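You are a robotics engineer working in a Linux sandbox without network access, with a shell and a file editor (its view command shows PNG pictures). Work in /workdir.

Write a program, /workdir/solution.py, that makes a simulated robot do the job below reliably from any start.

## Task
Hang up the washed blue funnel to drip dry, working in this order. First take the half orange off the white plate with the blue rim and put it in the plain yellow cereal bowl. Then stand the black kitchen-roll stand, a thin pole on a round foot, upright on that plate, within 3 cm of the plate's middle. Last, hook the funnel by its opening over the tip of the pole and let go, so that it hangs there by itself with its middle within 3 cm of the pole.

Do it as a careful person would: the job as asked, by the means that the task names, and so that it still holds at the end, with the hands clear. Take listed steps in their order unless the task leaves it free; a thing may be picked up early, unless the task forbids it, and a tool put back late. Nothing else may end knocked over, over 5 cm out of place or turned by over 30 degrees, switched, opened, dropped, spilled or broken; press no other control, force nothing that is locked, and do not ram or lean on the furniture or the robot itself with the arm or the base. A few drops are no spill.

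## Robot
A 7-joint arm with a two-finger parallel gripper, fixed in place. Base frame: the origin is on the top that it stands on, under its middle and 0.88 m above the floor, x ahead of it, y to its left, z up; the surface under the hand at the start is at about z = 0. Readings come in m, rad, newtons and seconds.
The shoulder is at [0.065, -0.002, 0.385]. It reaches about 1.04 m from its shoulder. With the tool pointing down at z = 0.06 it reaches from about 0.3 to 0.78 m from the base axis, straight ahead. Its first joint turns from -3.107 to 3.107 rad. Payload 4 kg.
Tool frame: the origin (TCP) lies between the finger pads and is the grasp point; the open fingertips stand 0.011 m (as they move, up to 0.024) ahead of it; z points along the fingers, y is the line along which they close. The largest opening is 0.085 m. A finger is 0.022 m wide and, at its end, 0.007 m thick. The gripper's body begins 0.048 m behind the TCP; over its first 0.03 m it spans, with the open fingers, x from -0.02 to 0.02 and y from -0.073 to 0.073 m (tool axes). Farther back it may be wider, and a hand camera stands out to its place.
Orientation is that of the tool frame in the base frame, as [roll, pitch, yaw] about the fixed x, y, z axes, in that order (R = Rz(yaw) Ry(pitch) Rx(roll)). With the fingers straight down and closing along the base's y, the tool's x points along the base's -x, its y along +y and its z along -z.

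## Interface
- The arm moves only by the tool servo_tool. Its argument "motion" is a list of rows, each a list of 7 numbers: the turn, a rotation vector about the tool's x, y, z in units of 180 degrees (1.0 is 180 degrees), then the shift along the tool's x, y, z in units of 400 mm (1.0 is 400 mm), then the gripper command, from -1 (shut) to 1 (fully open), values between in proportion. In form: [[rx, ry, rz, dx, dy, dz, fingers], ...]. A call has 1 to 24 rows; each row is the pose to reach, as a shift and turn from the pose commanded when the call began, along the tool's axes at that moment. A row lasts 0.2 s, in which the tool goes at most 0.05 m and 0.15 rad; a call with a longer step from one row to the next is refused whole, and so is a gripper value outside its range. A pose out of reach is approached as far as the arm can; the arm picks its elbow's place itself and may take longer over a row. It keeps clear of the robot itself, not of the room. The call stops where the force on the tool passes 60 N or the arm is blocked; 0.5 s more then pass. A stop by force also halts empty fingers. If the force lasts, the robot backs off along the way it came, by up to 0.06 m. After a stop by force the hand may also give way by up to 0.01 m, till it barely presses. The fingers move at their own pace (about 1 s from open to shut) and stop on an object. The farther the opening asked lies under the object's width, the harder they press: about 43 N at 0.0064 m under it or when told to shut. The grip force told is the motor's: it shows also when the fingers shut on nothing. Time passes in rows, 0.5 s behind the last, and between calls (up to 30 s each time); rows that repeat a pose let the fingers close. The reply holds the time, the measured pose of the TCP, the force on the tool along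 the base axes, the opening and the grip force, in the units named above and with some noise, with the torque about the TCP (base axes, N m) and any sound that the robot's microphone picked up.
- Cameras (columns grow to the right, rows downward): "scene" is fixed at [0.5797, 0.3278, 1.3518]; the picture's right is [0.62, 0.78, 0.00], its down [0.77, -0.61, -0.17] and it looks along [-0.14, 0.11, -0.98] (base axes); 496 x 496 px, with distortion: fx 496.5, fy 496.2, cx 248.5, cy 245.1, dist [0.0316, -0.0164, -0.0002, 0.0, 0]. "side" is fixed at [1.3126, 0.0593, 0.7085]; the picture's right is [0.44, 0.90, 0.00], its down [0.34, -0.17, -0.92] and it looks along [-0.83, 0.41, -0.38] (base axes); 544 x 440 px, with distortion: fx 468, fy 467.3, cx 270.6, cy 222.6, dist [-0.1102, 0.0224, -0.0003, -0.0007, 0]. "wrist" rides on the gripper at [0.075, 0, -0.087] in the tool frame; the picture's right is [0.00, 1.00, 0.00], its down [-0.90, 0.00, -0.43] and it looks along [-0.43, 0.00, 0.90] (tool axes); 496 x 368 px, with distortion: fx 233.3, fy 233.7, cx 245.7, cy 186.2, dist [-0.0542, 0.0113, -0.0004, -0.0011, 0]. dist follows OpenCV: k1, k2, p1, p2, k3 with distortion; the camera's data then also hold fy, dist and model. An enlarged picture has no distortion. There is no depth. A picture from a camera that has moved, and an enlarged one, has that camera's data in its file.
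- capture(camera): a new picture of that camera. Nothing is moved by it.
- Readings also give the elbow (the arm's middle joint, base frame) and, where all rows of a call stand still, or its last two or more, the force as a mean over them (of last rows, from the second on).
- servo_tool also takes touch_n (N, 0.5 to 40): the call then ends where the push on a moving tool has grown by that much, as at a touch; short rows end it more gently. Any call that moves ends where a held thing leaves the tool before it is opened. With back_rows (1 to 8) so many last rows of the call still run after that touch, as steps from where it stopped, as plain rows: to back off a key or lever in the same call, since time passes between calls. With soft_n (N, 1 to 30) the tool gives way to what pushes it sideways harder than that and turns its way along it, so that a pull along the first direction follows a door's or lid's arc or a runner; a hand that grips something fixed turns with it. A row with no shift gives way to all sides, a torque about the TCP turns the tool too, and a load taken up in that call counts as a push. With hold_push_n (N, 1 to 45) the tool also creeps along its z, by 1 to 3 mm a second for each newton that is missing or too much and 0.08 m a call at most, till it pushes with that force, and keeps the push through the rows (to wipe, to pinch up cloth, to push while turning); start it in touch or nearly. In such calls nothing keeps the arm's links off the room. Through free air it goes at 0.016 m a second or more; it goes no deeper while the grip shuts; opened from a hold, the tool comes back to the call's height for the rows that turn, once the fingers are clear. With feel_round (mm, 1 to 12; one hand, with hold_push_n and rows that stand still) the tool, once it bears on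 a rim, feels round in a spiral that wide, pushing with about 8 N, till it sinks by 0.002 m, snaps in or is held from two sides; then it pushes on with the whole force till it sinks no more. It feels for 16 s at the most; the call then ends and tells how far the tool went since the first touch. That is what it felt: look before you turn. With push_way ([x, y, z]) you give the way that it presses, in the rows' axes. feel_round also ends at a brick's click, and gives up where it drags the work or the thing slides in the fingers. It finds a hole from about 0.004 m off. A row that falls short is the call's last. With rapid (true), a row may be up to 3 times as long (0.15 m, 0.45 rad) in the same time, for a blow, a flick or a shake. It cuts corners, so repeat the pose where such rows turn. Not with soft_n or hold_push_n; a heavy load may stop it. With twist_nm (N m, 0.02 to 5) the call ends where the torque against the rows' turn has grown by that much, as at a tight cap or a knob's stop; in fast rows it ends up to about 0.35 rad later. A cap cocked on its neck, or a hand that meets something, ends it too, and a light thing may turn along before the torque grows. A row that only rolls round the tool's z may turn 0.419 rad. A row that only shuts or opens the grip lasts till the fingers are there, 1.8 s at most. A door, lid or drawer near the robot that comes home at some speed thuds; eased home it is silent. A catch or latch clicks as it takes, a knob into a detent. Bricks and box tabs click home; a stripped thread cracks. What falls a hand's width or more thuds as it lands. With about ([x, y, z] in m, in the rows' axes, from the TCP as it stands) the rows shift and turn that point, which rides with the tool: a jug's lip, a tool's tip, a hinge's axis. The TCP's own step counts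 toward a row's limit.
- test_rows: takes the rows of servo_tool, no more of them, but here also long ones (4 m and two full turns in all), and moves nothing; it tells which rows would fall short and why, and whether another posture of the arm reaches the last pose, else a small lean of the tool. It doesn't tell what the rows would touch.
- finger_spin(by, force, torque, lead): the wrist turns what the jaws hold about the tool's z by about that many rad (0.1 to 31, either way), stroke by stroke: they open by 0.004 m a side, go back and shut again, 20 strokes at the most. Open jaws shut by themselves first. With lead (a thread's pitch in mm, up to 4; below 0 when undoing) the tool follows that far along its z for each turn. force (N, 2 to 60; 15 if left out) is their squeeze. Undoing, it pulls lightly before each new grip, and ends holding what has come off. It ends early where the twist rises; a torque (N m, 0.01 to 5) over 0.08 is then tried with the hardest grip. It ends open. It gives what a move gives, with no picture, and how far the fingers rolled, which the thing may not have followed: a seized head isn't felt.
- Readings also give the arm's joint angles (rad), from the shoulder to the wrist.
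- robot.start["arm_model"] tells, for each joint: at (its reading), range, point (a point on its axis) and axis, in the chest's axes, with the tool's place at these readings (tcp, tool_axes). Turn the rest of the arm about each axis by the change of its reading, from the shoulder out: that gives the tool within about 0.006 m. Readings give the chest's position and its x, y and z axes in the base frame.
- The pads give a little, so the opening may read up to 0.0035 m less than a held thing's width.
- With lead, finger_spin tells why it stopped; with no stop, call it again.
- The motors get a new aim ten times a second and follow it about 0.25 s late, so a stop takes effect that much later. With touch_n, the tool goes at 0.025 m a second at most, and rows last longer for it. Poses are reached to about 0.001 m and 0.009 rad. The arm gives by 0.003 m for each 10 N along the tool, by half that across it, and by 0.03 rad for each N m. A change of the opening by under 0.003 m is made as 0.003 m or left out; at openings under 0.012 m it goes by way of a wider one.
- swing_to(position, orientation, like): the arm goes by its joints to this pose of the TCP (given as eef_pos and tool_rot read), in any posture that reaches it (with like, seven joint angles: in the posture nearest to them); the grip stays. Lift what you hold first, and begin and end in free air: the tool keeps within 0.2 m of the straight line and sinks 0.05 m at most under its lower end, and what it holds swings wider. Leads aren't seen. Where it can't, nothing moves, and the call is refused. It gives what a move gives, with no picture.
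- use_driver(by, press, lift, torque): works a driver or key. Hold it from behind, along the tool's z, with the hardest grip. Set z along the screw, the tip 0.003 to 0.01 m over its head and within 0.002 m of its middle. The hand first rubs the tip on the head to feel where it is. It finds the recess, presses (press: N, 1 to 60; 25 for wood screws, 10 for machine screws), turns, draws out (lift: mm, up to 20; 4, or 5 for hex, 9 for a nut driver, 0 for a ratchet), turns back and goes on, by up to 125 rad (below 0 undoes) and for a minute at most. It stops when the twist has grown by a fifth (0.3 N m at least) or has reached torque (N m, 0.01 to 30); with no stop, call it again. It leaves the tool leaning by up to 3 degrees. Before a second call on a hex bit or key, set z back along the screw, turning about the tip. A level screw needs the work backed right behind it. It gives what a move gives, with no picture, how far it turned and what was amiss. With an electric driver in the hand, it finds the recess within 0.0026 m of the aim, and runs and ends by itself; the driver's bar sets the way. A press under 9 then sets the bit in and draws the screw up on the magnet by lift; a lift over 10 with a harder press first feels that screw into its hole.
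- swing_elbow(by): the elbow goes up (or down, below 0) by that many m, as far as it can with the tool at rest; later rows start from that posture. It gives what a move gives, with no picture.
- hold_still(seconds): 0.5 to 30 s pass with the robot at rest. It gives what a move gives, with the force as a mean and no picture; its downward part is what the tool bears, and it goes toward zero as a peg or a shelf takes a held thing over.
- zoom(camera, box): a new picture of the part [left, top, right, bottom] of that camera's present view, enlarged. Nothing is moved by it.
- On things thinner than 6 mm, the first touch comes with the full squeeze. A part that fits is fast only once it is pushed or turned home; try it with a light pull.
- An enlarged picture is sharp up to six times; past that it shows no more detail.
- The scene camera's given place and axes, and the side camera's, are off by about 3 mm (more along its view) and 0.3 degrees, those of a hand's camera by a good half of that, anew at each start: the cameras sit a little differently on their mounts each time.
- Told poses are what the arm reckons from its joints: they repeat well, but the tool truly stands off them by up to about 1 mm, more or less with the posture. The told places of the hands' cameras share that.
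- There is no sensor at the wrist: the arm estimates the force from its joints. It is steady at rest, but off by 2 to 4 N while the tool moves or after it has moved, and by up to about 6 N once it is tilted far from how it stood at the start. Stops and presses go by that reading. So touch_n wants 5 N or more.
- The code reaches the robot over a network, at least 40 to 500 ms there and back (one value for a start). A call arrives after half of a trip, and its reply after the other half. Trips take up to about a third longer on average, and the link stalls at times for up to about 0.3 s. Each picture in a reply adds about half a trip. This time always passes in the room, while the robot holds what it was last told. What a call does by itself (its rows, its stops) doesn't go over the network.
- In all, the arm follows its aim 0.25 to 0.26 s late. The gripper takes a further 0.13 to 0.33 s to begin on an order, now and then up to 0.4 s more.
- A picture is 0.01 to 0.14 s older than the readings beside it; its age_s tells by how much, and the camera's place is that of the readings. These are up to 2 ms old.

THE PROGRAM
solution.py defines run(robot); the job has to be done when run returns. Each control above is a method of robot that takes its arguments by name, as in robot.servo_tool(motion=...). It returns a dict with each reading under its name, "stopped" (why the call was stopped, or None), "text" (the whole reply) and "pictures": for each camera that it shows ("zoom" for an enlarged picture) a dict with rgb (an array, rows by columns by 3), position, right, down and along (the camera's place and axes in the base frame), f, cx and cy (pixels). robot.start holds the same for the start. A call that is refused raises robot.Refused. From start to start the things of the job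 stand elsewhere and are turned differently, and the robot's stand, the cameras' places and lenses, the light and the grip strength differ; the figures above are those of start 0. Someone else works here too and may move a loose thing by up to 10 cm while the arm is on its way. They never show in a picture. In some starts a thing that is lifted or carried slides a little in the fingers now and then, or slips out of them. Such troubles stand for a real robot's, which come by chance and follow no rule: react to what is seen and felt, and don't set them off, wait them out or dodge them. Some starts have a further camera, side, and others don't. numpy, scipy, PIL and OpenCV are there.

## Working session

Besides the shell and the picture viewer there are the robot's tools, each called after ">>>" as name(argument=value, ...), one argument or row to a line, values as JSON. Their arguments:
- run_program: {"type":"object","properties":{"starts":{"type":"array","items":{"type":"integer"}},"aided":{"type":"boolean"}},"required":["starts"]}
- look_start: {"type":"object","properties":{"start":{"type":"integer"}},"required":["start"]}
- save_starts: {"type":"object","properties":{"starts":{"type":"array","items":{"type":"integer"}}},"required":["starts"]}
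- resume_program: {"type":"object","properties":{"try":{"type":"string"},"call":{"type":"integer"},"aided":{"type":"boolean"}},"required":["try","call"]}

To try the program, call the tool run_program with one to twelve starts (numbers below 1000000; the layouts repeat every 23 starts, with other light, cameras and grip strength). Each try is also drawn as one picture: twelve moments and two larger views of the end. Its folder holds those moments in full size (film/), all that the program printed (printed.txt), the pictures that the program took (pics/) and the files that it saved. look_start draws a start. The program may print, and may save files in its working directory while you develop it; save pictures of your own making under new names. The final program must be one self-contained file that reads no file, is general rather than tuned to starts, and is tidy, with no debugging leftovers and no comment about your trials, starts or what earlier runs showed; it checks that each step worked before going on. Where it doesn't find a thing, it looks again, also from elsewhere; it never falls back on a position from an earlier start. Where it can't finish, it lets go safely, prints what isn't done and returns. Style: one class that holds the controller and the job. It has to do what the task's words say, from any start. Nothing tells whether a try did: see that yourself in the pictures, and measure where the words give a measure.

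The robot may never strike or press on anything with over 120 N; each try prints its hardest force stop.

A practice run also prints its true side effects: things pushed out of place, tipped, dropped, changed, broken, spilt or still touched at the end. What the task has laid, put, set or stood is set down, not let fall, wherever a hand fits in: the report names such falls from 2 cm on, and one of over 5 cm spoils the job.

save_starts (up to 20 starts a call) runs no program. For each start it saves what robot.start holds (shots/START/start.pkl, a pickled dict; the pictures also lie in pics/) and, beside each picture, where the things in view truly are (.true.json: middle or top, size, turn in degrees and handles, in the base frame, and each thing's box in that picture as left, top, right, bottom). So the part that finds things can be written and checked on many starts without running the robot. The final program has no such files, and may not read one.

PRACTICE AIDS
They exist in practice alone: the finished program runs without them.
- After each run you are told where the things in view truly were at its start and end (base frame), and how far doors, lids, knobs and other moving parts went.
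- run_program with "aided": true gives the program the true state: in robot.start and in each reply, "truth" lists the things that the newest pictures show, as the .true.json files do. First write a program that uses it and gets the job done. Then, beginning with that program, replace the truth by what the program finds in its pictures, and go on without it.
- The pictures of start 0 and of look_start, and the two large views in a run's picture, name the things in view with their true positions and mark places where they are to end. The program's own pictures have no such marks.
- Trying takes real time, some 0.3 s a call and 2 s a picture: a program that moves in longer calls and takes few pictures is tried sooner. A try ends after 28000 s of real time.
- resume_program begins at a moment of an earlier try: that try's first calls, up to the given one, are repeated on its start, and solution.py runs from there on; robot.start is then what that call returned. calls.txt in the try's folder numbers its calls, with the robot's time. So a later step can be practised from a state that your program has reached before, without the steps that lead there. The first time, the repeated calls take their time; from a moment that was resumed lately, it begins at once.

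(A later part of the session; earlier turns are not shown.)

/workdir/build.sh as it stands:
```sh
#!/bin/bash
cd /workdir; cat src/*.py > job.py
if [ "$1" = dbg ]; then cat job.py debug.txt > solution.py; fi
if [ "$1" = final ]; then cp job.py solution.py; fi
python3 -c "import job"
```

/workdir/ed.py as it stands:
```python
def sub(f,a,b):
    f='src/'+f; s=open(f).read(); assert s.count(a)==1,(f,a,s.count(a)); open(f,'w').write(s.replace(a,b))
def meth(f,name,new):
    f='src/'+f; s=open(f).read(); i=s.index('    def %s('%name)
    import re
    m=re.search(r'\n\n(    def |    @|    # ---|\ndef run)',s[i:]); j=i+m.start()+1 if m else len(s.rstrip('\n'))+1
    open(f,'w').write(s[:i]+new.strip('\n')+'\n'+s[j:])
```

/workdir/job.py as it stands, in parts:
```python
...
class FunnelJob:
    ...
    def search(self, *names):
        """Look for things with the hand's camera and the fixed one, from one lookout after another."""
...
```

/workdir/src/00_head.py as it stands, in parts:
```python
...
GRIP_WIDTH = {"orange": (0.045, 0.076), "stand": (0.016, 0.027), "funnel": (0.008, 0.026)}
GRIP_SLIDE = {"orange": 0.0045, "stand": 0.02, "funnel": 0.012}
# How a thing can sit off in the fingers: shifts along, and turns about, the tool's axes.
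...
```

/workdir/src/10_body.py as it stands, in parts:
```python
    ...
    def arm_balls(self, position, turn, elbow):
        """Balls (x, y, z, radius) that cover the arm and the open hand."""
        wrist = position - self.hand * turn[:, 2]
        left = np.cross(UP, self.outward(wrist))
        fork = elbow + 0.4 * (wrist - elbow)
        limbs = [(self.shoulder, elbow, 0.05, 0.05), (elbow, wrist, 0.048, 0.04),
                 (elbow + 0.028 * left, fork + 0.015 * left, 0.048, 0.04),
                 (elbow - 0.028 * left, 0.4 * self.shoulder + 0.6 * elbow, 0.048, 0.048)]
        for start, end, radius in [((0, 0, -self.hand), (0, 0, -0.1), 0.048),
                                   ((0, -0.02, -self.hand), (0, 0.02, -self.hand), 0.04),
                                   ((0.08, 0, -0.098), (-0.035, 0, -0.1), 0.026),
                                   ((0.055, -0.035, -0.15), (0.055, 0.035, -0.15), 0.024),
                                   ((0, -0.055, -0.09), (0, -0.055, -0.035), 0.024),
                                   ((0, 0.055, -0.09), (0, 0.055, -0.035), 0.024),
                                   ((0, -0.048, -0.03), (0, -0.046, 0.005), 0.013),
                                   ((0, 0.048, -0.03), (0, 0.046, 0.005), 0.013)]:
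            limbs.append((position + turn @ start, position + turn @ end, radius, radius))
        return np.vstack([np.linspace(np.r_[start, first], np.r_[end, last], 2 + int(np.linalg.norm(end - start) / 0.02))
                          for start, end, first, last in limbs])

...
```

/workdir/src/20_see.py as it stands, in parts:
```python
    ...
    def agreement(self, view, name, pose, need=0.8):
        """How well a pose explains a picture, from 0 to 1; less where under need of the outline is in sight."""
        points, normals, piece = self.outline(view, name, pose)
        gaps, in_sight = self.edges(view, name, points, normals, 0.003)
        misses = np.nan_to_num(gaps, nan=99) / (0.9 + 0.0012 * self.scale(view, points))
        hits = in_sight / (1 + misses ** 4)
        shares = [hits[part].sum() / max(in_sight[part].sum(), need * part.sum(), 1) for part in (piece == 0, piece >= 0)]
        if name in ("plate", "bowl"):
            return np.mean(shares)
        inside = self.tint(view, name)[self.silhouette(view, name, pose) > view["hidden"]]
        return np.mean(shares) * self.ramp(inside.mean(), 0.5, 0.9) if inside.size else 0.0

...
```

```bash
cd /workdir; cat src/50_handle.py src/60_job.py
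```

```text
    # ---------------------------------------------------------------- keeping track of the things

    def notice(self, view, name, need=0.4):
        """Look for a thing in a picture, first where it belongs and where it was, and tell whether it is there."""
        pose = None
        if name == "orange" and "bowl" in self.known:
            pose = self.spot_in_bowl(view)
        if name == "funnel" and "stand" in self.known:
            pose = self.spot_on_pole(view, need)
        if name in self.known:
            pose = pose or self.spot(view, name, self.known[name][0], 0.14, need)
        pose = pose or self.spot(view, name, self.shoulder, 1.15, 0.8)
        if pose:
            self.known[name] = pose
        return pose is not None

    def has_moved(self, view, name, limit):
        """Tell whether a thing is more than the limit from where it was, or not in sight."""
        before = self.known[name][0]
        return not self.notice(view, name) or self.apart(self.known[name][0], before) > limit

    def search(self, *names):
        """Look for things with the hand's camera and the fixed one, from one lookout after another."""
        for bearing, reach in ((0.0, 0.42), (0.0, 0.68), (0.4, 0.42), (-0.4, 0.42), (1.0, 0.42), (-1.0, 0.42)):
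            self.go_to_lookout(Rotation.from_rotvec(bearing * UP).apply(self.toward_work()), reach)
            for camera in ("wrist", "scene"):
                view = self.look(camera)
                names = [name for name in names if not self.notice(view, name, 0.6)]
                if not names:
                    return
        raise LookupError(f"the {names[0]} is not to be found where the hand could take it")

    def toward_work(self):
        places = [base for base, _ in self.known.values()]
        return self.outward(np.mean(places, axis=0)) if places else np.array([1.0, 0.0, 0.0])

    def survey(self):
        """Find all the things, and map the counter."""
        scene = self.prepare(self.state["pictures"]["scene"], "scene")
        for name in SHAPES:
            self.notice(scene, name, 0.8)
        self.go_to_lookout(self.toward_work(), 0.42)
        views = [self.look("scene"), self.look()]
        for view, name in itertools.product(views, SHAPES):
            self.notice(view, name, 0.8)
        missing = [name for name in SHAPES if name not in self.known]
        if missing:
            self.search(*missing)
            views += [self.look("scene"), self.look()]
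        self.map_counter([scene, *views])

    def holding(self):
        return self.held is not None and self.state["grip_width"] > GRIP_WIDTH[self.held][0]

    def load_pose(self):
        position, turn = self.tool_pose()
        return position + turn @ self.in_hand[0], turn @ self.in_hand[1]

    def underside(self):
        """The load's place, at the height of its lowest point."""
        return self.at(self.load_pose()[0], self.lowest(self.held, self.load_pose()))

    def check_load(self):
        """Measure how the load sits in the fingers. Gives the picture, with the load masked out."""
        view, name = self.look(), self.held
        (position, turn), (base, axis) = self.tool_pose(), self.load_pose()
        best, found = 0.0, None
        for slide, tilt in itertools.product((0.0, 0.015, 0.035), (0.0, -0.08, 0.08, -0.16, 0.16)):
            swing = Rotation.from_rotvec(tilt * turn[:, 1]).as_matrix()
            start = (position + swing @ (base - position - slide * UP), swing @ axis)
            pose = self.fit([view], name, start, GRIP_SLACK[name], turn, position)
            merit = self.agreement(view, name, pose, 0.4)
            if merit > best:
                best, found = merit, pose
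            if best > 0.8:
                break
        if best < 0.45:
            raise RuntimeError(f"the {name} does not sit in the fingers as it should")
        self.in_hand = (turn.T @ (found[0] - position), turn.T @ found[1])
        self.known[name] = found
        self.hide(view, name, found)
        return view

    # ---------------------------------------------------------------- handling

    def pick(self, name):
        """Close in on a thing, looking again at each stage, and grip it."""
        if name == "stand" and self.funnel_hangs():
            self.pick("funnel")
            self.set_aside()
        self.at_hand = name
        for _ in range(6):
            position, turn = self.grip_pose(name)
            self.travel(position + HOVER * UP, turn)
            before = self.known[name][0]
            if not self.notice(self.look(), name):
                self.search(name)
            elif self.apart(self.known[name][0], before) < 0.008 and self.get_round(name):
                break
        else:
            raise RuntimeError(f"the hand did not get round the {name}")
        self.fingers(0.0)
        least, most = GRIP_WIDTH[name]
        if not least < self.state["grip_width"] < most:
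            raise RuntimeError(f"the fingers missed the {name}")
        (position, turn), (base, axis) = self.tool_pose(), self.known[name]
        self.held, self.in_hand = name, (turn.T @ (base - position), turn.T @ axis)
        self.taken_from = self.underside()
        self.check_load()
        self.as_gripped = self.in_hand

    def get_round(self, name):
        """Lower the open hand round a thing by feel. If the thing is not between the fingers then, draw back."""
        position, turn = self.grip_pose(name)
        self.move((position + (HOVER - 0.02) * UP, turn))
        if self.move((position, turn), guarded=True):
            self.rise(0.005)
        deep = self.tool_pose()[0][2] - self.known[name][0][2] < GRIP_HEIGHT[name] + 0.01
        if deep and not self.has_moved(self.look(), name, 0.005):
            return True
        self.move((position + HOVER * UP, turn))
        return False

    def carry(self, place, hop, press_on=0.0):
        """Bring the load's underside over a place, as low as the way allows, in hops with a look after each.

        A load that has slid in the fingers ends this, unless less than press_on of the way is left.
        """
        start = self.underside()
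        room = self.room(np.linspace(start, place, 30)[None])[0]
        cluttered = room.min() < min(0.7 * FOOTPRINT[self.held], room[0] - 0.005, room[-1] - 0.005)
        for height in np.maximum((place[2], 0.09, 0.15, CLUTTER, 0.34), CLUTTER if cluttered else place[2]):
            way = self.sweep(self.hold_pose(self.at(start, height)), self.hold_pose(self.at(place, height)))
            if self.clearance(way) >= 0:
                break
        else:
            raise RuntimeError(f"the {self.held}'s way is barred")
        for _ in range(30):
            here = self.underside()
            left = self.apart(here, place)
            if left >= press_on and np.linalg.norm(self.in_hand[0] - self.as_gripped[0]) > GRIP_SLIDE[self.held]:
                raise RuntimeError(f"the {self.held} has slid in the fingers")
            if here[2] < height - 0.008:
                target = here
            elif left > 0.005:
                target = here + (place - here) * min(1.0, hop / left)
            else:
                return
            self.move(self.hold_pose(self.at(target, height)), pace=0.02)
            self.check_load()
        raise RuntimeError(f"the {self.held} did not get to its place")

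    def set_down(self, place):
        """Lower the load by feel till it rests with its underside at this place, let go and draw up."""
        position, turn = self.hold_pose(place, self.tool_pose()[1])
        if not self.move((position - 0.015 * UP, turn), guarded=True):
            raise RuntimeError(f"the {self.held} did not come to rest")
        self.let_go(FULL_OPENING)
        self.rise(HOVER)

    def let_go(self, opening):
        self.known[self.held] = self.load_pose()
        self.fallen.discard(self.held)
        self.held = None
        self.fingers(opening)

    def set_aside(self, balls=None):
        """Stand the load on a near bare place that is clear of the balls."""
        name = self.held
        self.known[name] = self.load_pose()
        place = self.parking(name, balls)
        if place is None:
            raise RuntimeError(f"there is no room to set the {name} aside")
        self.carry(self.at(place, max(self.underside()[2], SKIM)), 0.05, np.inf if balls is None else 0.06)
        self.set_down(place)
        if not self.notice(self.look(), name):
            self.search(name)

    def put_back(self):
        self.travel(*self.hold_pose(self.taken_from + SKIM * UP))
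        self.set_down(self.taken_from)

    def write_off(self):
        """Note that the load has left the fingers without being set down."""
        self.fallen.add(self.held)
        self.known[self.held] = (self.at(self.load_pose()[0], 0.0), UP)
        self.held = None

    def free_hand(self):
        """Set down what is still held, on a near bare place or else where it was taken, and draw the open hand up."""
        for put_away in (self.set_aside, self.put_back, self.write_off):
            with contextlib.suppress(*self.troubles):
                if self.held:
                    put_away()
        if self.opening < FULL_OPENING:
            self.fingers(FULL_OPENING)
            with contextlib.suppress(*self.troubles):
                self.rise(HOVER)

    # ---------------------------------------------------------------- the job

    def clear_the_way(self):
        """Set aside the stand or the funnel where the arm would meet it on its way to the bowl."""
        grip, vantage, end = self.grip_pose("orange"), self.bowl_vantage(), self.end_of_lane()
        level = self.downward(end)
        needed = np.vstack([self.sweep(self.overhead(*grip), grip),
                            self.sweep(vantage, *self.way_into_bowl((GRIP_HEIGHT["orange"] * UP, -UP)))])
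        wanted = np.vstack([needed, self.sweep(grip, (end + 0.02 * UP, level), (self.at(end, 0.18), level), vantage)])
        for name, margin in (("stand", 0.01), ("funnel", 0.002)):
            balls = needed if self.parking(name, wanted) is None else wanted
            if self.clearance(balls, [name], margin) < 0:
                self.pick(name)
                self.set_aside(balls)

    def put_orange_in_bowl(self):
        self.clear_the_way()
        self.pick("orange")
        self.carry(self.end_of_lane(), 0.1)
        if (self.in_hand[0] + self.height("orange") / 2 * self.in_hand[1])[2] < -0.005:
            raise RuntimeError("the orange sits too deep in the fingers to be set down in the bowl")
        for _ in range(5):
            (position, turn), vantage = self.tool_pose(), self.bowl_vantage()
            route = (self.within_reach(self.at(position, max(position[2], vantage[0][2])), turn), vantage)
            if self.clearance(self.sweep(*route)) < 0:
                self.travel(*vantage)
            else:
                self.move(*route)
            if self.has_moved(self.check_load(), "bowl", 0.03):
                continue
            *entry, release = self.way_into_bowl(self.in_hand)
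            if self.clearance(self.sweep(vantage, *entry, release), ["stand", "funnel"], 0.0) < -0.005:
                raise RuntimeError("the way into the bowl is barred")
            self.move(*entry, pace=0.035)
            self.move(release, guarded=True)
            if self.tool_pose()[0][2] < release[0][2] + 0.005 and not self.has_moved(self.check_load(), "bowl", 0.012):
                break
        else:
            raise RuntimeError("the hand did not get into the bowl")
        self.let_go(BOWL_OPENING)
        position, turn = self.tool_pose()
        self.move((position + 0.009 * UP, turn))
        self.fingers(BOWL_OPENING + 0.005)
        self.move((position + 0.06 * UP, turn), pace=0.015)
        self.opening = FULL_OPENING
        self.move((self.at(position - 0.04 * self.outward(position), 0.17), turn))
        view = self.look()
        if not (self.notice(view, "bowl") and self.notice(view, "orange")):
            self.search("bowl", "orange")

    def put_stand_on_plate(self):
        self.pick("stand")
        self.notice(self.look("scene"), "plate", 0.8)
        for _ in range(4):
            self.carry(self.at(self.known["plate"][0], SKIM), 0.04, 0.1)
            if not self.has_moved(self.check_load(), "plate", 0.004):
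                break
        else:
            raise RuntimeError("the plate is not under the stand")
        self.set_down(self.at(self.known["plate"][0], PLATE_FLOOR))
        view = self.look()
        if not (self.notice(view, "plate") and self.notice(view, "stand")):
            self.search("plate", "stand")

    def hang_funnel(self):
        self.pick("funnel")
        stand = self.known["stand"][0]
        away = self.outward(stand) if self.funnel_hangs() else self.at(self.underside() - stand, 0.0)
        beside = stand + 0.2 * away / np.linalg.norm(away)
        self.carry(self.at(beside, SKIM), 0.15)
        # With the hand turned crosswise its camera sees the stand past the funnel.
        crosswise = Rotation.from_rotvec(-np.pi / 2 * UP).as_matrix() @ self.facing(beside, 0.0)
        self.move(self.hold_pose(beside + (self.height("stand") + 0.025) * UP, crosswise))
        if not self.notice(self.check_load(), "stand") or not self.stand_is_on_plate():
            raise RuntimeError("the stand is not where it was set")
        base, axis = self.known["stand"]
        tip = base + self.height("stand") * axis
        self.move(*(self.hold_pose(self.at(place, tip[2] + 0.025), crosswise) for place in (beside, tip, tip)),
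                  self.hold_pose(tip - (FUNNEL_SEAT - 0.025) * UP, crosswise), pace=0.03)
        self.set_down(tip - FUNNEL_SEAT * UP)
        self.inspect()

    def inspect(self):
        """Draw the hand well clear and look at the plate, the stand and the funnel."""
        stand = self.known["stand"][0]
        position = self.at(stand + 0.15 * self.outward(stand), 0.5)
        self.travel(position, self.facing(position, 0.0))
        view = self.look()
        if self.notice(view, "funnel") and self.funnel_hangs():
            self.hide(view, "funnel", self.known["funnel"])
            self.notice(view, "plate")
            self.notice(view, "stand")
        else:
            self.search("plate", "stand", "funnel")

    def orange_is_in_bowl(self):
        return self.apart(self.known["orange"][0], self.known["bowl"][0]) < 0.04

    def stand_is_on_plate(self):
        base, axis = self.known["stand"]
        return self.apart(base, self.known["plate"][0]) < 0.02 and axis[2] > 0.995

    def funnel_hangs(self):
        base, axis = self.known["funnel"]
        return base[2] > 0.2 and self.apart(base + 0.06 * axis, self.known["stand"][0]) < 0.02

    def steps_left(self):
        """The steps that are not done by what was last seen, in their order, each with the words for that."""
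        steps = [(self.orange_is_in_bowl, self.put_orange_in_bowl, "the half orange is not in the bowl"),
                 (lambda: self.stand_is_on_plate() and "stand" not in self.fallen, self.put_stand_on_plate,
                  "the stand is not set upright on the plate"),
                 (lambda: self.funnel_hangs() and "funnel" not in self.fallen, self.hang_funnel,
                  "the funnel is not hung on the pole")]
        return [(step, words) for done, step, words in steps if len(self.known) < len(SHAPES) or not done()]

    def work(self):
        try:
            self.survey()
            for _ in range(3 + SETBACKS):
                if not self.steps_left():
                    break
                try:
                    self.steps_left()[0][0]()
                except self.troubles as trouble:
                    print(f"Setback: {trouble}.")
                    self.free_hand()
                    self.search(self.at_hand)
        except Exception as trouble:
            print(f"Giving up: {trouble}.")
            self.free_hand()
        if "orange" in self.fallen and self.orange_is_in_bowl():
            print("The half orange fell into the bowl; it was not set down.")
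        left = [words for _, words in self.steps_left()]
        print(f"Not done: {'; '.join(left)}." if left else "Done.")


def run(robot):
    FunnelJob(robot).work()
```

```bash
cd /workdir; cat > t18.py <<'EOF'
import glob,re
for d in sorted(glob.glob('runs/01[0128]_*')):
    held=None; out=[]; cur=[]; w=None
    for l in open(d+'/trace.txt'):
        m=re.search(r'> pick \((\w+)',l)
        if m:
            if cur: out.append(cur)
            cur=[]; held=m.group(1)
        m=re.search(r' w (0\.\d+)',l)
        if m: w=float(m.group(1))
        m=re.search(r'check_load.*slide (\d\.\d+) \(\[\s*(\S+)\s+(\S+)\s+(\S+?)\s*\]',l)
        if m and held=='orange':
            cur.append(f"{float(m.group(1))*1000:.1f}/{w*1000:.1f}" + ('^' if float(m.group(4))>0.1 else ''))
        if held=='orange' and 'slipped out' in l and 'put_orange' in l: cur.append('OUT')
    if cur: out.append(cur)
    print(d[5:], ' | '.join(' '.join([c[0].split('/')[1]]+c[1:]) for c in out))
EOF
python3 t18.py
```

```text
010_start11 65.6 1.4/65.6 1.0/65.6 1.2/65.6 1.3/65.6 1.6/65.6 1.7/65.6^ 1.2/65.6
010_start13 65.5 1.2/65.5 1.4/65.5 1.1/65.5 1.3/65.5 1.6/65.5^ 1.2/65.5
010_start15 
010_start16 66.4 0.8/66.4 0.7/66.4 0.7/66.4 0.5/66.4 0.8/66.4^ 0.5/66.4
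010_start17 65.6 1.2/65.6 0.8/65.6 1.4/65.6 1.7/65.6 1.7/65.6 1.4/65.6^ 1.0/65.6
010_start2 66.0 0.7/66.0 0.8/66.0 1.1/66.0 1.0/66.0 1.1/66.0 1.0/66.0^ 0.7/66.0
011_start12 65.5 0.9/65.5 1.0/65.5 2.6/64.7 2.6/64.7 3.1/64.7^ 3.2/64.7
011_start15 66.1 0.8/66.1 0.7/66.1 0.8/66.1 0.9/66.1 3.9/64.7^ 3.5/64.7
011_start18 66.0 0.6/66.0 0.5/66.0 1.1/66.0 1.0/66.0 0.8/66.0 0.8/66.0^ 1.6/66.0
011_start19 65.9 1.1/65.9 1.2/65.9 1.1/65.9 1.4/65.9 1.0/65.9 1.0/65.9^ 1.3/65.9
011_start21 66.0 1.0/66.0 0.9/66.0 0.8/66.0 1.2/66.0 1.4/66.0^ 1.7/66.0
011_start22 66.0 1.3/66.0 1.9/65.2 2.2/65.2 2.7/65.2 OUT | 66.0 0.6/65.6 0.8/65.6 4.0/64.8^ 6.7/64.0
011_start3 65.2 1.4/65.2 1.9/65.2 1.4/65.2 1.5/65.2 1.6/65.2 2.7/65.2^ 2.3/65.2
011_start4 65.7 2.3/65.7 2.9/65.7 2.9/65.7 3.4/65.7 3.5/65.7 3.2/65.7^ 2.2/65.7
011_start5 65.5 2.0/65.5 11.3/63.3 17.4/62.8 16.4/62.8 15.7/62.8 11.9/62.8 11.6/62.8 | 66.0 1.8/66.0 1.6/66.0 4.4/64.9^ 3.8/64.9
011_start6 66.1 0.4/66.1 0.7/66.1 0.7/66.1 0.6/66.1 0.7/66.1 1.0/66.1^ 1.5/66.1
011_start8 65.1 1.7/65.1 1.5/65.1 1.6/65.1 1.4/65.1 1.4/65.1^ 1.5/65.1
011_start9 65.2 1.9/65.2 1.7/65.2 2.4/65.2 2.3/65.2 2.4/65.2 2.8/65.2^ 1.1/65.2
012_start23 65.6 0.9/65.6 1.2/65.6 1.2/65.6 1.2/65.6 1.4/65.6^ 0.9/65.6
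012_start24 65.7 0.8/65.7 1.2/65.7 1.7/65.7 1.1/65.7 0.6/65.7 3.6/64.5^ 3.8/64.5
012_start25 65.5 2.6/65.5 2.5/65.5 3.0/65.5 3.0/65.5 3.3/65.5 2.5/65.5^ 3.0/65.5
012_start27 66.4 1.0/66.4 14.0/59.2 | 66.8 2.5/66.4 OUT | 66.8 1.8/66.8 1.5/66.8 1.6/66.4 2.3/66.4^ 2.0/66.8
012_start30 65.6 1.2/65.6 1.1/65.6 1.2/65.6 1.3/65.6 1.3/65.6 4.5/64.4^ 3.9/64.4
012_start31 65.6 1.1/65.6 1.5/65.6 1.5/65.6 OUT | 66.0 1.0/66.0 1.0/66.0 1.5/66.0^ 3.3/65.2
012_start33 66.0 OUT 19.2/52.8 | 65.7 0.5/65.7 OUT | 67.2 1.8/66.8 1.7/66.8 OUT | 66.4 0.8/66.4 0.8/66.4 1.9/66.4^ 1.7/66.4
012_start35 66.1 1.6/65.5 0.9/65.5 1.5/65.5 1.6/65.5 1.5/65.5 5.6/64.1^ 5.8/64.1
012_start37 66.3 0.5/66.3 0.7/66.3 0.5/66.3 0.7/66.3 0.8/66.3 0.7/66.3^ 0.9/66.3
012_start41 65.2 1.3/65.2 2.1/65.2 2.8/64.8 7.3/62.4 | 64.8 1.0/64.8 1.2/64.8 10.1/62.0^ 10.9/62.0
012_start43 65.3 0.6/65.3 1.3/65.3 1.2/65.3 1.5/65.3 1.8/65.3^ 1.4/65.3
012_start45 65.5 0.6/65.5 1.0/65.5 0.8/65.5 0.8/65.5 1.6/65.5^ 0.7/65.5
018_start46 65.6 0.7/65.6 1.2/65.6 4.1/64.3 4.0/64.3 8.4/62.9^ OUT
018_start47 65.1 2.4/65.1 2.5/65.1 2.2/65.1 2.8/65.1 3.1/65.1 5.4/63.9^ 6.6/63.9
018_start48 65.6 0.8/65.6 1.2/65.6 1.1/65.6 1.3/65.6 1.0/65.6 1.6/65.6^ 0.8/65.6
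018_start49 65.6 OUT | 65.6 0.5/65.6 1.1/65.6 0.9/65.6 0.9/65.6 2.3/65.6^ 1.8/65.6
018_start50 66.0 1.3/66.0 0.9/66.0 1.1/66.0 1.3/66.0 1.2/66.0 1.4/66.0^ 1.3/66.0
018_start51 66.5 0.8/66.5 0.8/66.5 0.7/66.5 0.7/66.5 0.6/66.5 0.9/66.5^ 0.9/66.5
018_start52 65.5 0.9/65.5 1.2/65.5 0.8/65.5 0.9/65.5 1.3/65.5^ 0.7/65.5
018_start53 65.6 0.4/65.6 0.7/65.6 1.1/65.6 0.7/65.6 1.0/65.6 1.2/65.6^ 0.9/65.6
018_start54 65.5 0.7/65.5 0.6/65.5 1.1/65.5 0.8/65.5 1.2/65.5^ 0.9/65.5
018_start55 65.3 1.9/65.3 1.8/65.3 1.9/65.3 1.8/65.3 2.0/65.3 2.0/65.3^ 1.7/65.3
018_start56 65.5 0.8/65.5 0.9/65.5 0.7/65.5 1.0/65.5 1.9/65.5^ 1.2/65.5
018_start57 65.9 0.7/65.9 0.5/65.9 0.8/65.9 0.5/65.9 0.2/65.9^ 0.9/65.9
```

```bash
cd /workdir; cat > e1.py <<'EOF'
from ed import *
sub('00_head.py','GRIP_SLIDE = {"orange": 0.0045,','GRIP_SLIDE = {"orange": 0.0038,')
sub('10_body.py','''        return np.vstack([np.linspace(np.r_[start, first], np.r_[end, last], 2 + int(np.linalg.norm(end - start) / 0.02))
                          for start, end, first, last in limbs])''','''        return np.vstack([np.linspace([*start, first], [*end, last], 2 + int(np.linalg.norm(end - start) / 0.02))
                          for start, end, first, last in limbs])''')
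sub('20_see.py','''        shares = [hits[part].sum() / max(in_sight[part].sum(), need * part.sum(), 1) for part in (piece == 0, piece >= 0)]''','''        shares = [hits[part].sum() / max(in_sight[part].sum(), need * part.sum(), 1)
                  for part in (piece == 0, piece >= 0)]''')
sub('50_handle.py','''        for put_away in (self.set_aside, self.put_back, self.write_off):
            with contextlib.suppress(*self.troubles):''','''        for put_away in (self.set_aside, self.put_back, self.write_off):
            with contextlib.suppress(LookupError, *self.troubles):''')
EOF
python3 e1.py; tail -c 200 src/10_body.py | cat -A | tail -4; head -3 src/20_see.py | cat -A
```

```text
        return [np.vstack([np.array(corners) * (x, y, 1) for x in (-1, 1)])$
                for corners in (finger, links, palm) for y in (-1, 1)] + [plug]$
$
$
    # ---------------------------------------------------------------- pictures$
$
    def look(self, camera="wrist"):$
```

```bash
cd /workdir; python3 - <<'EOF'
s=open('src/10_body.py').read()
open('src/10_body.py','w').write(s.rstrip('\n')+'\n\n')
EOF
./build.sh final; awk 'length>120' solution.py; python3 - <<'EOF'
import re
s=open('/workdir/solution.py').read()
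print(len(s.splitlines()), [s[:m.start()].count('\n') for m in re.finditer(r'\n\n\n',s)])
print([w for w in ('truth','open(','pickle','trace','debug') if w in s])
EOF
tail -5 solution.py; cp solution.py tmp/final_v1.py
```

```text
1003 [49, 998]
[]
        print(f"Not done: {'; '.join(left)}." if left else "Done.")


def run(robot):
    FunnelJob(robot).work()
```

>>> run_program(
  starts=[100,101,102,103,104,105,106,107,108,109,110,111],
  aided=false,
)

```text
start 100: the program ran to its end; ended at 140 s after 109 calls; force stops 0; side effects: none; picture: runs/019_start100/film.png
truly, at the start (base frame, m): orange half middle [0.219, 0.191, 0.025], turned -135.0 degrees; bowl middle [0.665, 0.658, 0.031], turned 59.0 degrees; roll stand middle [0.458, 0.393, 0.15], turned 120.0 degrees; side plate middle [0.219, 0.191, 0.008], turned -135.0 degrees; funnel middle [0.559, 0.502, 0.063], turned -135.0 degrees
truly, at the end (base frame, m): orange half middle [0.665, 0.658, 0.026], turned -142.0 degrees; bowl middle [0.665, 0.658, 0.031], turned 59.0 degrees; roll stand middle [0.22, 0.19, 0.158], turned 126.0 degrees; side plate middle [0.219, 0.191, 0.008], turned -135.0 degrees; funnel middle [0.212, 0.198, 0.307], turned 135.0 degrees
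truly, parts that move: moka pot lid turns from 0 (shut) to 105 (open) degrees: -0 at the start, -0 to -0 on the way, -0 at the end; coffee mill crank turns from 0 (shut) to 360 (open) degrees: 0 at the start, 0 to 0 on the way, 0 at the end; kitchen scale tare button slides from 0 (shut) to 2 (open) mm: -0 at the start, -0 to -0 on the way, -0 at the end; microwave timer dial turns from 0 (shut) to 300 (open) degrees: -0 at the start, -0 to -0 on the way, -0 at the end; microwave power dial turns from 0 (shut) to 270 (open) degrees: 270 at the start, 270 to 270 on the way, 270 at the end; kettle lid turns from 0 (shut) to 82 (open) degrees: -0 at the start, -0 to -0 on the way, -0 at the end
Done.

start 101: the program ran to its end; ended at 165 s after 130 calls; force stops 0; side effects: none; picture: runs/019_start101/film.png
truly, at the start (base frame, m): orange half middle [0.219, 0.191, 0.025], turned -135.0 degrees; bowl middle [0.668, 0.754, 0.031], turned -42.0 degrees; roll stand middle [0.363, 0.45, 0.15], turned 39.0 degrees; side plate middle [0.219, 0.191, 0.008], turned -135.0 degrees; funnel middle [0.559, 0.502, 0.063], turned -135.0 degrees
truly, at the end (base frame, m): orange half middle [0.669, 0.755, 0.026], turned -144.0 degrees; bowl middle [0.668, 0.754, 0.031], turned -42.0 degrees; roll stand middle [0.219, 0.192, 0.158], turned 37.0 degrees; side plate middle [0.219, 0.191, 0.008], turned -135.0 degrees; funnel middle [0.212, 0.199, 0.305], turned 130.0 degrees
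truly, parts that move: moka pot lid turns from 0 (shut) to 105 (open) degrees: -0 at the start, -0 to -0 on the way, -0 at the end; kitchen scale tare button slides from 0 (shut) to 2 (open) mm: -0 at the start, -0 to -0 on the way, -0 at the end; microwave timer dial turns from 0 (shut) to 300 (open) degrees: -0 at the start, -0 to -0 on the way, -0 at the end; kettle lid turns from 0 (shut) to 82 (open) degrees: -0 at the start, -0 to -0 on the way, -0 at the end
Setback: the stand has slid in the fingers.
Done.

start 102: the program ran to its end; ended at 152 s after 108 calls; force stops 0; side effects: none; picture: runs/019_start102/film.png
truly, at the start (base frame, m): orange half middle [0.219, 0.191, 0.025], turned -135.0 degrees; bowl middle [0.732, 0.654, 0.031], turned 65.0 degrees; roll stand middle [0.397, 0.372, 0.15], turned 170.0 degrees; side plate middle [0.219, 0.191, 0.008], turned -135.0 degrees; funnel middle [0.559, 0.502, 0.063], turned -135.0 degrees; kettle lid middle [0.537, -0.116, 0.215], turned to -0.0 degrees (shut 0.0, open 82.0)
truly, at the end (base frame, m): orange half middle [0.732, 0.655, 0.026], turned -143.0 degrees; bowl middle [0.732, 0.654, 0.031], turned 64.0 degrees; roll stand middle [0.219, 0.192, 0.158], turned 173.0 degrees; side plate middle [0.219, 0.191, 0.008], turned -135.0 degrees; funnel middle [0.211, 0.197, 0.306], turned 141.0 degrees
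truly, parts that move: kettle lid turns from 0 (shut) to 82 (open) degrees: -0 at the start, -0 to -0 on the way, -0 at the end; moka pot lid turns from 0 (shut) to 105 (open) degrees: -0 at the start, -0 to -0 on the way, -0 at the end; kitchen scale tare button slides from 0 (shut) to 2 (open) mm: -0 at the start, -0 to -0 on the way, -0 at the end; coffee mill crank turns from 0 (shut) to 360 (open) degrees: 0 at the start, 0 to 0 on the way, 0 at the end; microwave timer dial turns from 0 (shut) to 300 (open) degrees: -0 at the start, -0 to -0 on the way, -0 at the end; microwave power dial turns from 0 (shut) to 270 (open) degrees: 270 at the start, 270 to 270 on the way, 270 at the end
Done.

start 103: the program ran to its end; ended at 137 s after 112 calls; force stops 0; side effects: orange half was let fall 2 cm into its place; picture: runs/019_start103/film.png
truly, at the start (base frame, m): orange half middle [0.219, 0.191, 0.025], turned -135.0 degrees; bowl middle [0.625, 0.693, 0.031], turned -2.0 degrees; roll stand middle [0.317, 0.357, 0.15], turned 154.0 degrees; side plate middle [0.219, 0.191, 0.008], turned -135.0 degrees; funnel middle [0.559, 0.502, 0.063], turned -135.0 degrees
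truly, at the end (base frame, m): orange half middle [0.626, 0.693, 0.026], turned -141.0 degrees; bowl middle [0.625, 0.693, 0.031], turned -2.0 degrees; roll stand middle [0.219, 0.191, 0.158], turned 150.0 degrees; side plate middle [0.219, 0.191, 0.008], turned -135.0 degrees; funnel middle [0.212, 0.198, 0.306], turned 137.0 degrees
truly, parts that move: moka pot lid turns from 0 (shut) to 105 (open) degrees: -0 at the start, -0 to -0 on the way, -0 at the end; kitchen scale tare button slides from 0 (shut) to 2 (open) mm: -0 at the start, -0 to -0 on the way, -0 at the end; kettle lid turns from 0 (shut) to 82 (open) degrees: -0 at the start, -0 to -0 on the way, -0 at the end; microwave timer dial turns from 0 (shut) to 300 (open) degrees: -0 at the start, -0 to -0 on the way, -0 at the end; microwave power dial turns from 0 (shut) to 270 (open) degrees: 270 at the start, 270 to 270 on the way, 270 at the end
Done.

start 104: the program ran to its end; ended at 159 s after 111 calls; force stops 0; side effects: none; picture: runs/019_start104/film.png
truly, at the start (base frame, m): orange half middle [0.191, -0.219, 0.025], turned 135.0 degrees; bowl middle [0.699, -0.715, 0.031], turned 62.0 degrees; roll stand middle [0.414, -0.39, 0.15], turned 93.0 degrees; side plate middle [0.191, -0.219, 0.008], turned 135.0 degrees; funnel middle [0.502, -0.559, 0.063], turned 135.0 degrees
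truly, at the end (base frame, m): orange half middle [0.7, -0.716, 0.026], turned 143.0 degrees; bowl middle [0.699, -0.715, 0.031], turned 62.0 degrees; roll stand middle [0.191, -0.219, 0.158], turned 82.0 degrees; side plate middle [0.191, -0.219, 0.008], turned 135.0 degrees; funnel middle [0.198, -0.212, 0.304], turned 43.0 degrees
truly, parts that move: moka pot lid turns from 0 (shut) to 105 (open) degrees: -0 at the start, -0 to -0 on the way, -0 at the end; kettle lid turns from 0 (shut) to 82 (open) degrees: -0 at the start, -0 to -0 on the way, -0 at the end; kitchen scale tare button slides from 0 (shut) to 2 (open) mm: -0 at the start, -0 to -0 on the way, -0 at the end; microwave timer dial turns from 0 (shut) to 300 (open) degrees: -0 at the start, -0 to -0 on the way, -0 at the end
Done.

start 105: the program ran to its end; ended at 158 s after 112 calls; force stops 0; side effects: none; picture: runs/019_start105/film.png
truly, at the start (base frame, m): orange half middle [0.219, 0.191, 0.025], turned -135.0 degrees; bowl middle [0.728, 0.665, 0.031], turned 150.0 degrees; roll stand middle [0.351, 0.342, 0.15], turned -7.0 degrees; side plate middle [0.219, 0.191, 0.008], turned -135.0 degrees; funnel middle [0.559, 0.502, 0.063], turned -135.0 degrees
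truly, at the end (base frame, m): orange half middle [0.729, 0.665, 0.026], turned -145.0 degrees; bowl middle [0.728, 0.665, 0.031], turned 150.0 degrees; roll stand middle [0.219, 0.191, 0.159], turned -6.0 degrees; side plate middle [0.219, 0.191, 0.008], turned -135.0 degrees; funnel middle [0.212, 0.198, 0.306], turned 136.0 degrees
truly, parts that move: moka pot lid turns from 0 (shut) to 105 (open) degrees: -0 at the start, -0 to -0 on the way, -0 at the end; kitchen scale tare button slides from 0 (shut) to 2 (open) mm: -0 at the start, -0 to -0 on the way, -0 at the end; kettle lid turns from 0 (shut) to 82 (open) degrees: -0 at the start, -0 to -0 on the way, -0 at the end; coffee mill crank turns from 0 (shut) to 360 (open) degrees: 0 at the start, 0 to 0 on the way, 0 at the end; microwave timer dial turns from 0 (shut) to 300 (open) degrees: -0 at the start, -0 to -0 on the way, -0 at the end; microwave power dial turns from 0 (shut) to 270 (open) degrees: 270 at the start, 270 to 270 on the way, 270 at the end
Done.

start 106: the program ran to its end; ended at 196 s after 111 calls; force stops 0; side effects: none; picture: runs/019_start106/film.png
truly, at the start (base frame, m): orange half middle [0.191, -0.219, 0.025], turned 135.0 degrees; bowl middle [0.701, -0.682, 0.031], turned 136.0 degrees; roll stand middle [0.475, -0.372, 0.15], turned -130.0 degrees; side plate middle [0.191, -0.219, 0.008], turned 135.0 degrees; funnel middle [0.502, -0.559, 0.063], turned 135.0 degrees; kettle lid middle [-0.116, -0.537, 0.215], turned to -0.0 degrees (shut 0.0, open 82.0)
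truly, at the end (base frame, m): orange half middle [0.701, -0.683, 0.026], turned 147.0 degrees; bowl middle [0.701, -0.682, 0.031], turned 136.0 degrees; roll stand middle [0.191, -0.219, 0.158], turned -147.0 degrees; side plate middle [0.191, -0.219, 0.008], turned 135.0 degrees; funnel middle [0.198, -0.213, 0.306], turned 44.0 degrees
truly, parts that move: kettle lid turns from 0 (shut) to 82 (open) degrees: -0 at the start, -0 to -0 on the way, -0 at the end; moka pot lid turns from 0 (shut) to 105 (open) degrees: -0 at the start, -0 to -0 on the way, -0 at the end; coffee mill crank turns from 0 (shut) to 360 (open) degrees: 0 at the start, 0 to 0 on the way, 0 at the end; kitchen scale tare button slides from 0 (shut) to 2 (open) mm: -0 at the start, -0 to -0 on the way, -0 at the end; microwave timer dial turns from 0 (shut) to 300 (open) degrees: -0 at the start, -0 to -0 on the way, -0 at the end
Done.

start 107: the program ran to its end; ended at 173 s after 114 calls; force stops 0; side effects: none; picture: runs/019_start107/film.png
truly, at the start (base frame, m): orange half middle [0.219, 0.191, 0.025], turned -135.0 degrees; bowl middle [0.751, 0.686, 0.031], turned -44.0 degrees; roll stand middle [0.333, 0.402, 0.15], turned -86.0 degrees; side plate middle [0.219, 0.191, 0.008], turned -135.0 degrees; funnel middle [0.559, 0.502, 0.063], turned -135.0 degrees
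truly, at the end (base frame, m): orange half middle [0.737, 0.676, 0.023], turned 54.0 degrees; bowl middle [0.751, 0.686, 0.031], turned -44.0 degrees; roll stand middle [0.219, 0.191, 0.159], turned -92.0 degrees; side plate middle [0.219, 0.191, 0.008], turned -135.0 degrees; funnel middle [0.212, 0.198, 0.306], turned 138.0 degrees
truly, parts that move: moka pot lid turns from 0 (shut) to 105 (open) degrees: -0 at the start, -0 to -0 on the way, -0 at the end; kettle lid turns from 0 (shut) to 82 (open) degrees: -0 at the start, -0 to -0 on the way, -0 at the end; coffee mill crank turns from 0 (shut) to 360 (open) degrees: 0 at the start, 0 to 0 on the way, 0 at the end; kitchen scale tare button slides from 0 (shut) to 2 (open) mm: -0 at the start, -0 to -0 on the way, -0 at the end; microwave power dial turns from 0 (shut) to 270 (open) degrees: 270 at the start, 270 to 270 on the way, 270 at the end; microwave timer dial turns from 0 (shut) to 300 (open) degrees: -0 at the start, -0 to -0 on the way, -0 at the end
Done.

start 108: the program ran to its end; ended at 161 s after 112 calls; force stops 0; side effects: none; picture: runs/019_start108/film.png
truly, at the start (base frame, m): orange half middle [0.219, 0.191, 0.025], turned -135.0 degrees; bowl middle [0.732, 0.685, 0.031], turned -174.0 degrees; roll stand middle [0.477, 0.37, 0.15], turned -117.0 degrees; side plate middle [0.219, 0.191, 0.008], turned -135.0 degrees; funnel middle [0.559, 0.502, 0.063], turned -135.0 degrees
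truly, at the end (base frame, m): orange half middle [0.722, 0.674, 0.023], turned 52.0 degrees; bowl middle [0.731, 0.685, 0.031], turned -174.0 degrees; roll stand middle [0.219, 0.191, 0.159], turned -108.0 degrees; side plate middle [0.219, 0.191, 0.008], turned -135.0 degrees; funnel middle [0.212, 0.198, 0.306], turned 136.0 degrees
truly, parts that move: moka pot lid turns from 0 (shut) to 105 (open) degrees: -0 at the start, -0 to -0 on the way, -0 at the end; coffee mill crank turns from 0 (shut) to 360 (open) degrees: 0 at the start, 0 to 0 on the way, 0 at the end; kitchen scale tare button slides from 0 (shut) to 2 (open) mm: -0 at the start, -0 to -0 on the way, -0 at the end; microwave power dial turns from 0 (shut) to 270 (open) degrees: 270 at the start, 270 to 270 on the way, 270 at the end; microwave timer dial turns from 0 (shut) to 300 (open) degrees: -0 at the start, -0 to -0 on the way, -0 at the end; kettle lid turns from 0 (shut) to 82 (open) degrees: -0 at the start, -0 to -0 on the way, -0 at the end
Done.

start 109: the program ran to its end; ended at 150 s after 109 calls; force stops 0; side effects: none; picture: runs/019_start109/film.png
truly, at the start (base frame, m): orange half middle [0.219, 0.191, 0.025], turned -135.0 degrees; bowl middle [0.707, 0.728, 0.031], turned -26.0 degrees; roll stand middle [0.374, 0.421, 0.15], turned 129.0 degrees; side plate middle [0.219, 0.191, 0.008], turned -135.0 degrees; funnel middle [0.559, 0.502, 0.063], turned -135.0 degrees; kettle lid middle [0.537, -0.116, 0.215], turned to -0.0 degrees (shut 0.0, open 82.0)
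truly, at the end (base frame, m): orange half middle [0.695, 0.715, 0.023], turned 36.0 degrees; bowl middle [0.707, 0.728, 0.031], turned -27.0 degrees; roll stand middle [0.219, 0.191, 0.158], turned 126.0 degrees; side plate middle [0.219, 0.191, 0.008], turned -135.0 degrees; funnel middle [0.211, 0.197, 0.306], turned 141.0 degrees
truly, parts that move: kettle lid turns from 0 (shut) to 82 (open) degrees: -0 at the start, -0 to -0 on the way, -0 at the end; moka pot lid turns from 0 (shut) to 105 (open) degrees: -0 at the start, -0 to -0 on the way, -0 at the end; kitchen scale tare button slides from 0 (shut) to 2 (open) mm: -0 at the start, -0 to -0 on the way, -0 at the end; microwave power dial turns from 0 (shut) to 270 (open) degrees: 270 at the start, 270 to 270 on the way, 270 at the end; microwave timer dial turns from 0 (shut) to 300 (open) degrees: -0 at the start, -0 to -0 on the way, -0 at the end
Done.

start 110: the program ran to its end; ended at 191 s after 129 calls; force stops 0; side effects: none; picture: runs/019_start110/film.png
truly, at the start (base frame, m): orange half middle [0.219, 0.191, 0.025], turned -135.0 degrees; bowl middle [0.598, 0.685, 0.031], turned 50.0 degrees; roll stand middle [0.399, 0.296, 0.15], turned 61.0 degrees; side plate middle [0.219, 0.191, 0.008], turned -135.0 degrees; funnel middle [0.559, 0.502, 0.063], turned -135.0 degrees
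truly, at the end (base frame, m): orange half middle [0.598, 0.685, 0.026], turned -135.0 degrees; bowl middle [0.598, 0.685, 0.031], turned 50.0 degrees; roll stand middle [0.219, 0.191, 0.159], turned 69.0 degrees; side plate middle [0.219, 0.191, 0.008], turned -135.0 degrees; funnel middle [0.213, 0.199, 0.306], turned 130.0 degrees
truly, parts that move: moka pot lid turns from 0 (shut) to 105 (open) degrees: -0 at the start, -0 to -0 on the way, -0 at the end; kitchen scale tare button slides from 0 (shut) to 2 (open) mm: -0 at the start, -0 to -0 on the way, -0 at the end; kettle lid turns from 0 (shut) to 82 (open) degrees: -0 at the start, -0 to -0 on the way, -0 at the end; microwave timer dial turns from 0 (shut) to 300 (open) degrees: -0 at the start, -0 to -0 on the way, -0 at the end; microwave power dial turns from 0 (shut) to 270 (open) degrees: 270 at the start, 270 to 270 on the way, 270 at the end
Setback: the stand has slid in the fingers.
Done.

start 111: the program ran to its end; ended at 214 s after 150 calls; force stops 0; side effects: none; picture: runs/019_start111/film.png
truly, at the start (base frame, m): orange half middle [0.219, 0.191, 0.025], turned -135.0 degrees; bowl middle [0.662, 0.684, 0.031], turned -151.0 degrees; roll stand middle [0.388, 0.394, 0.15], turned 123.0 degrees; side plate middle [0.219, 0.191, 0.008], turned -135.0 degrees; funnel middle [0.559, 0.502, 0.063], turned -135.0 degrees
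truly, at the end (base frame, m): orange half middle [0.668, 0.69, 0.03], turned 165.0 degrees; bowl middle [0.662, 0.684, 0.031], turned -151.0 degrees; roll stand middle [0.22, 0.191, 0.158], turned 126.0 degrees; side plate middle [0.219, 0.191, 0.008], turned -135.0 degrees; funnel middle [0.212, 0.198, 0.306], turned 137.0 degrees
truly, parts that move: moka pot lid turns from 0 (shut) to 105 (open) degrees: -0 at the start, -0 to -0 on the way, -0 at the end; kettle lid turns from 0 (shut) to 82 (open) degrees: -0 at the start, -0 to -0 on the way, -0 at the end; kitchen scale tare button slides from 0 (shut) to 2 (open) mm: -0 at the start, -0 to -0 on the way, -0 at the end; microwave timer dial turns from 0 (shut) to 300 (open) degrees: -0 at the start, -0 to -0 on the way, -0 at the end; microwave power dial turns from 0 (shut) to 270 (open) degrees: 270 at the start, 270 to 270 on the way, 270 at the end
Setback: the orange has slipped out of the fingers.
Setback: the stand has slid in the fingers.
Done.
```

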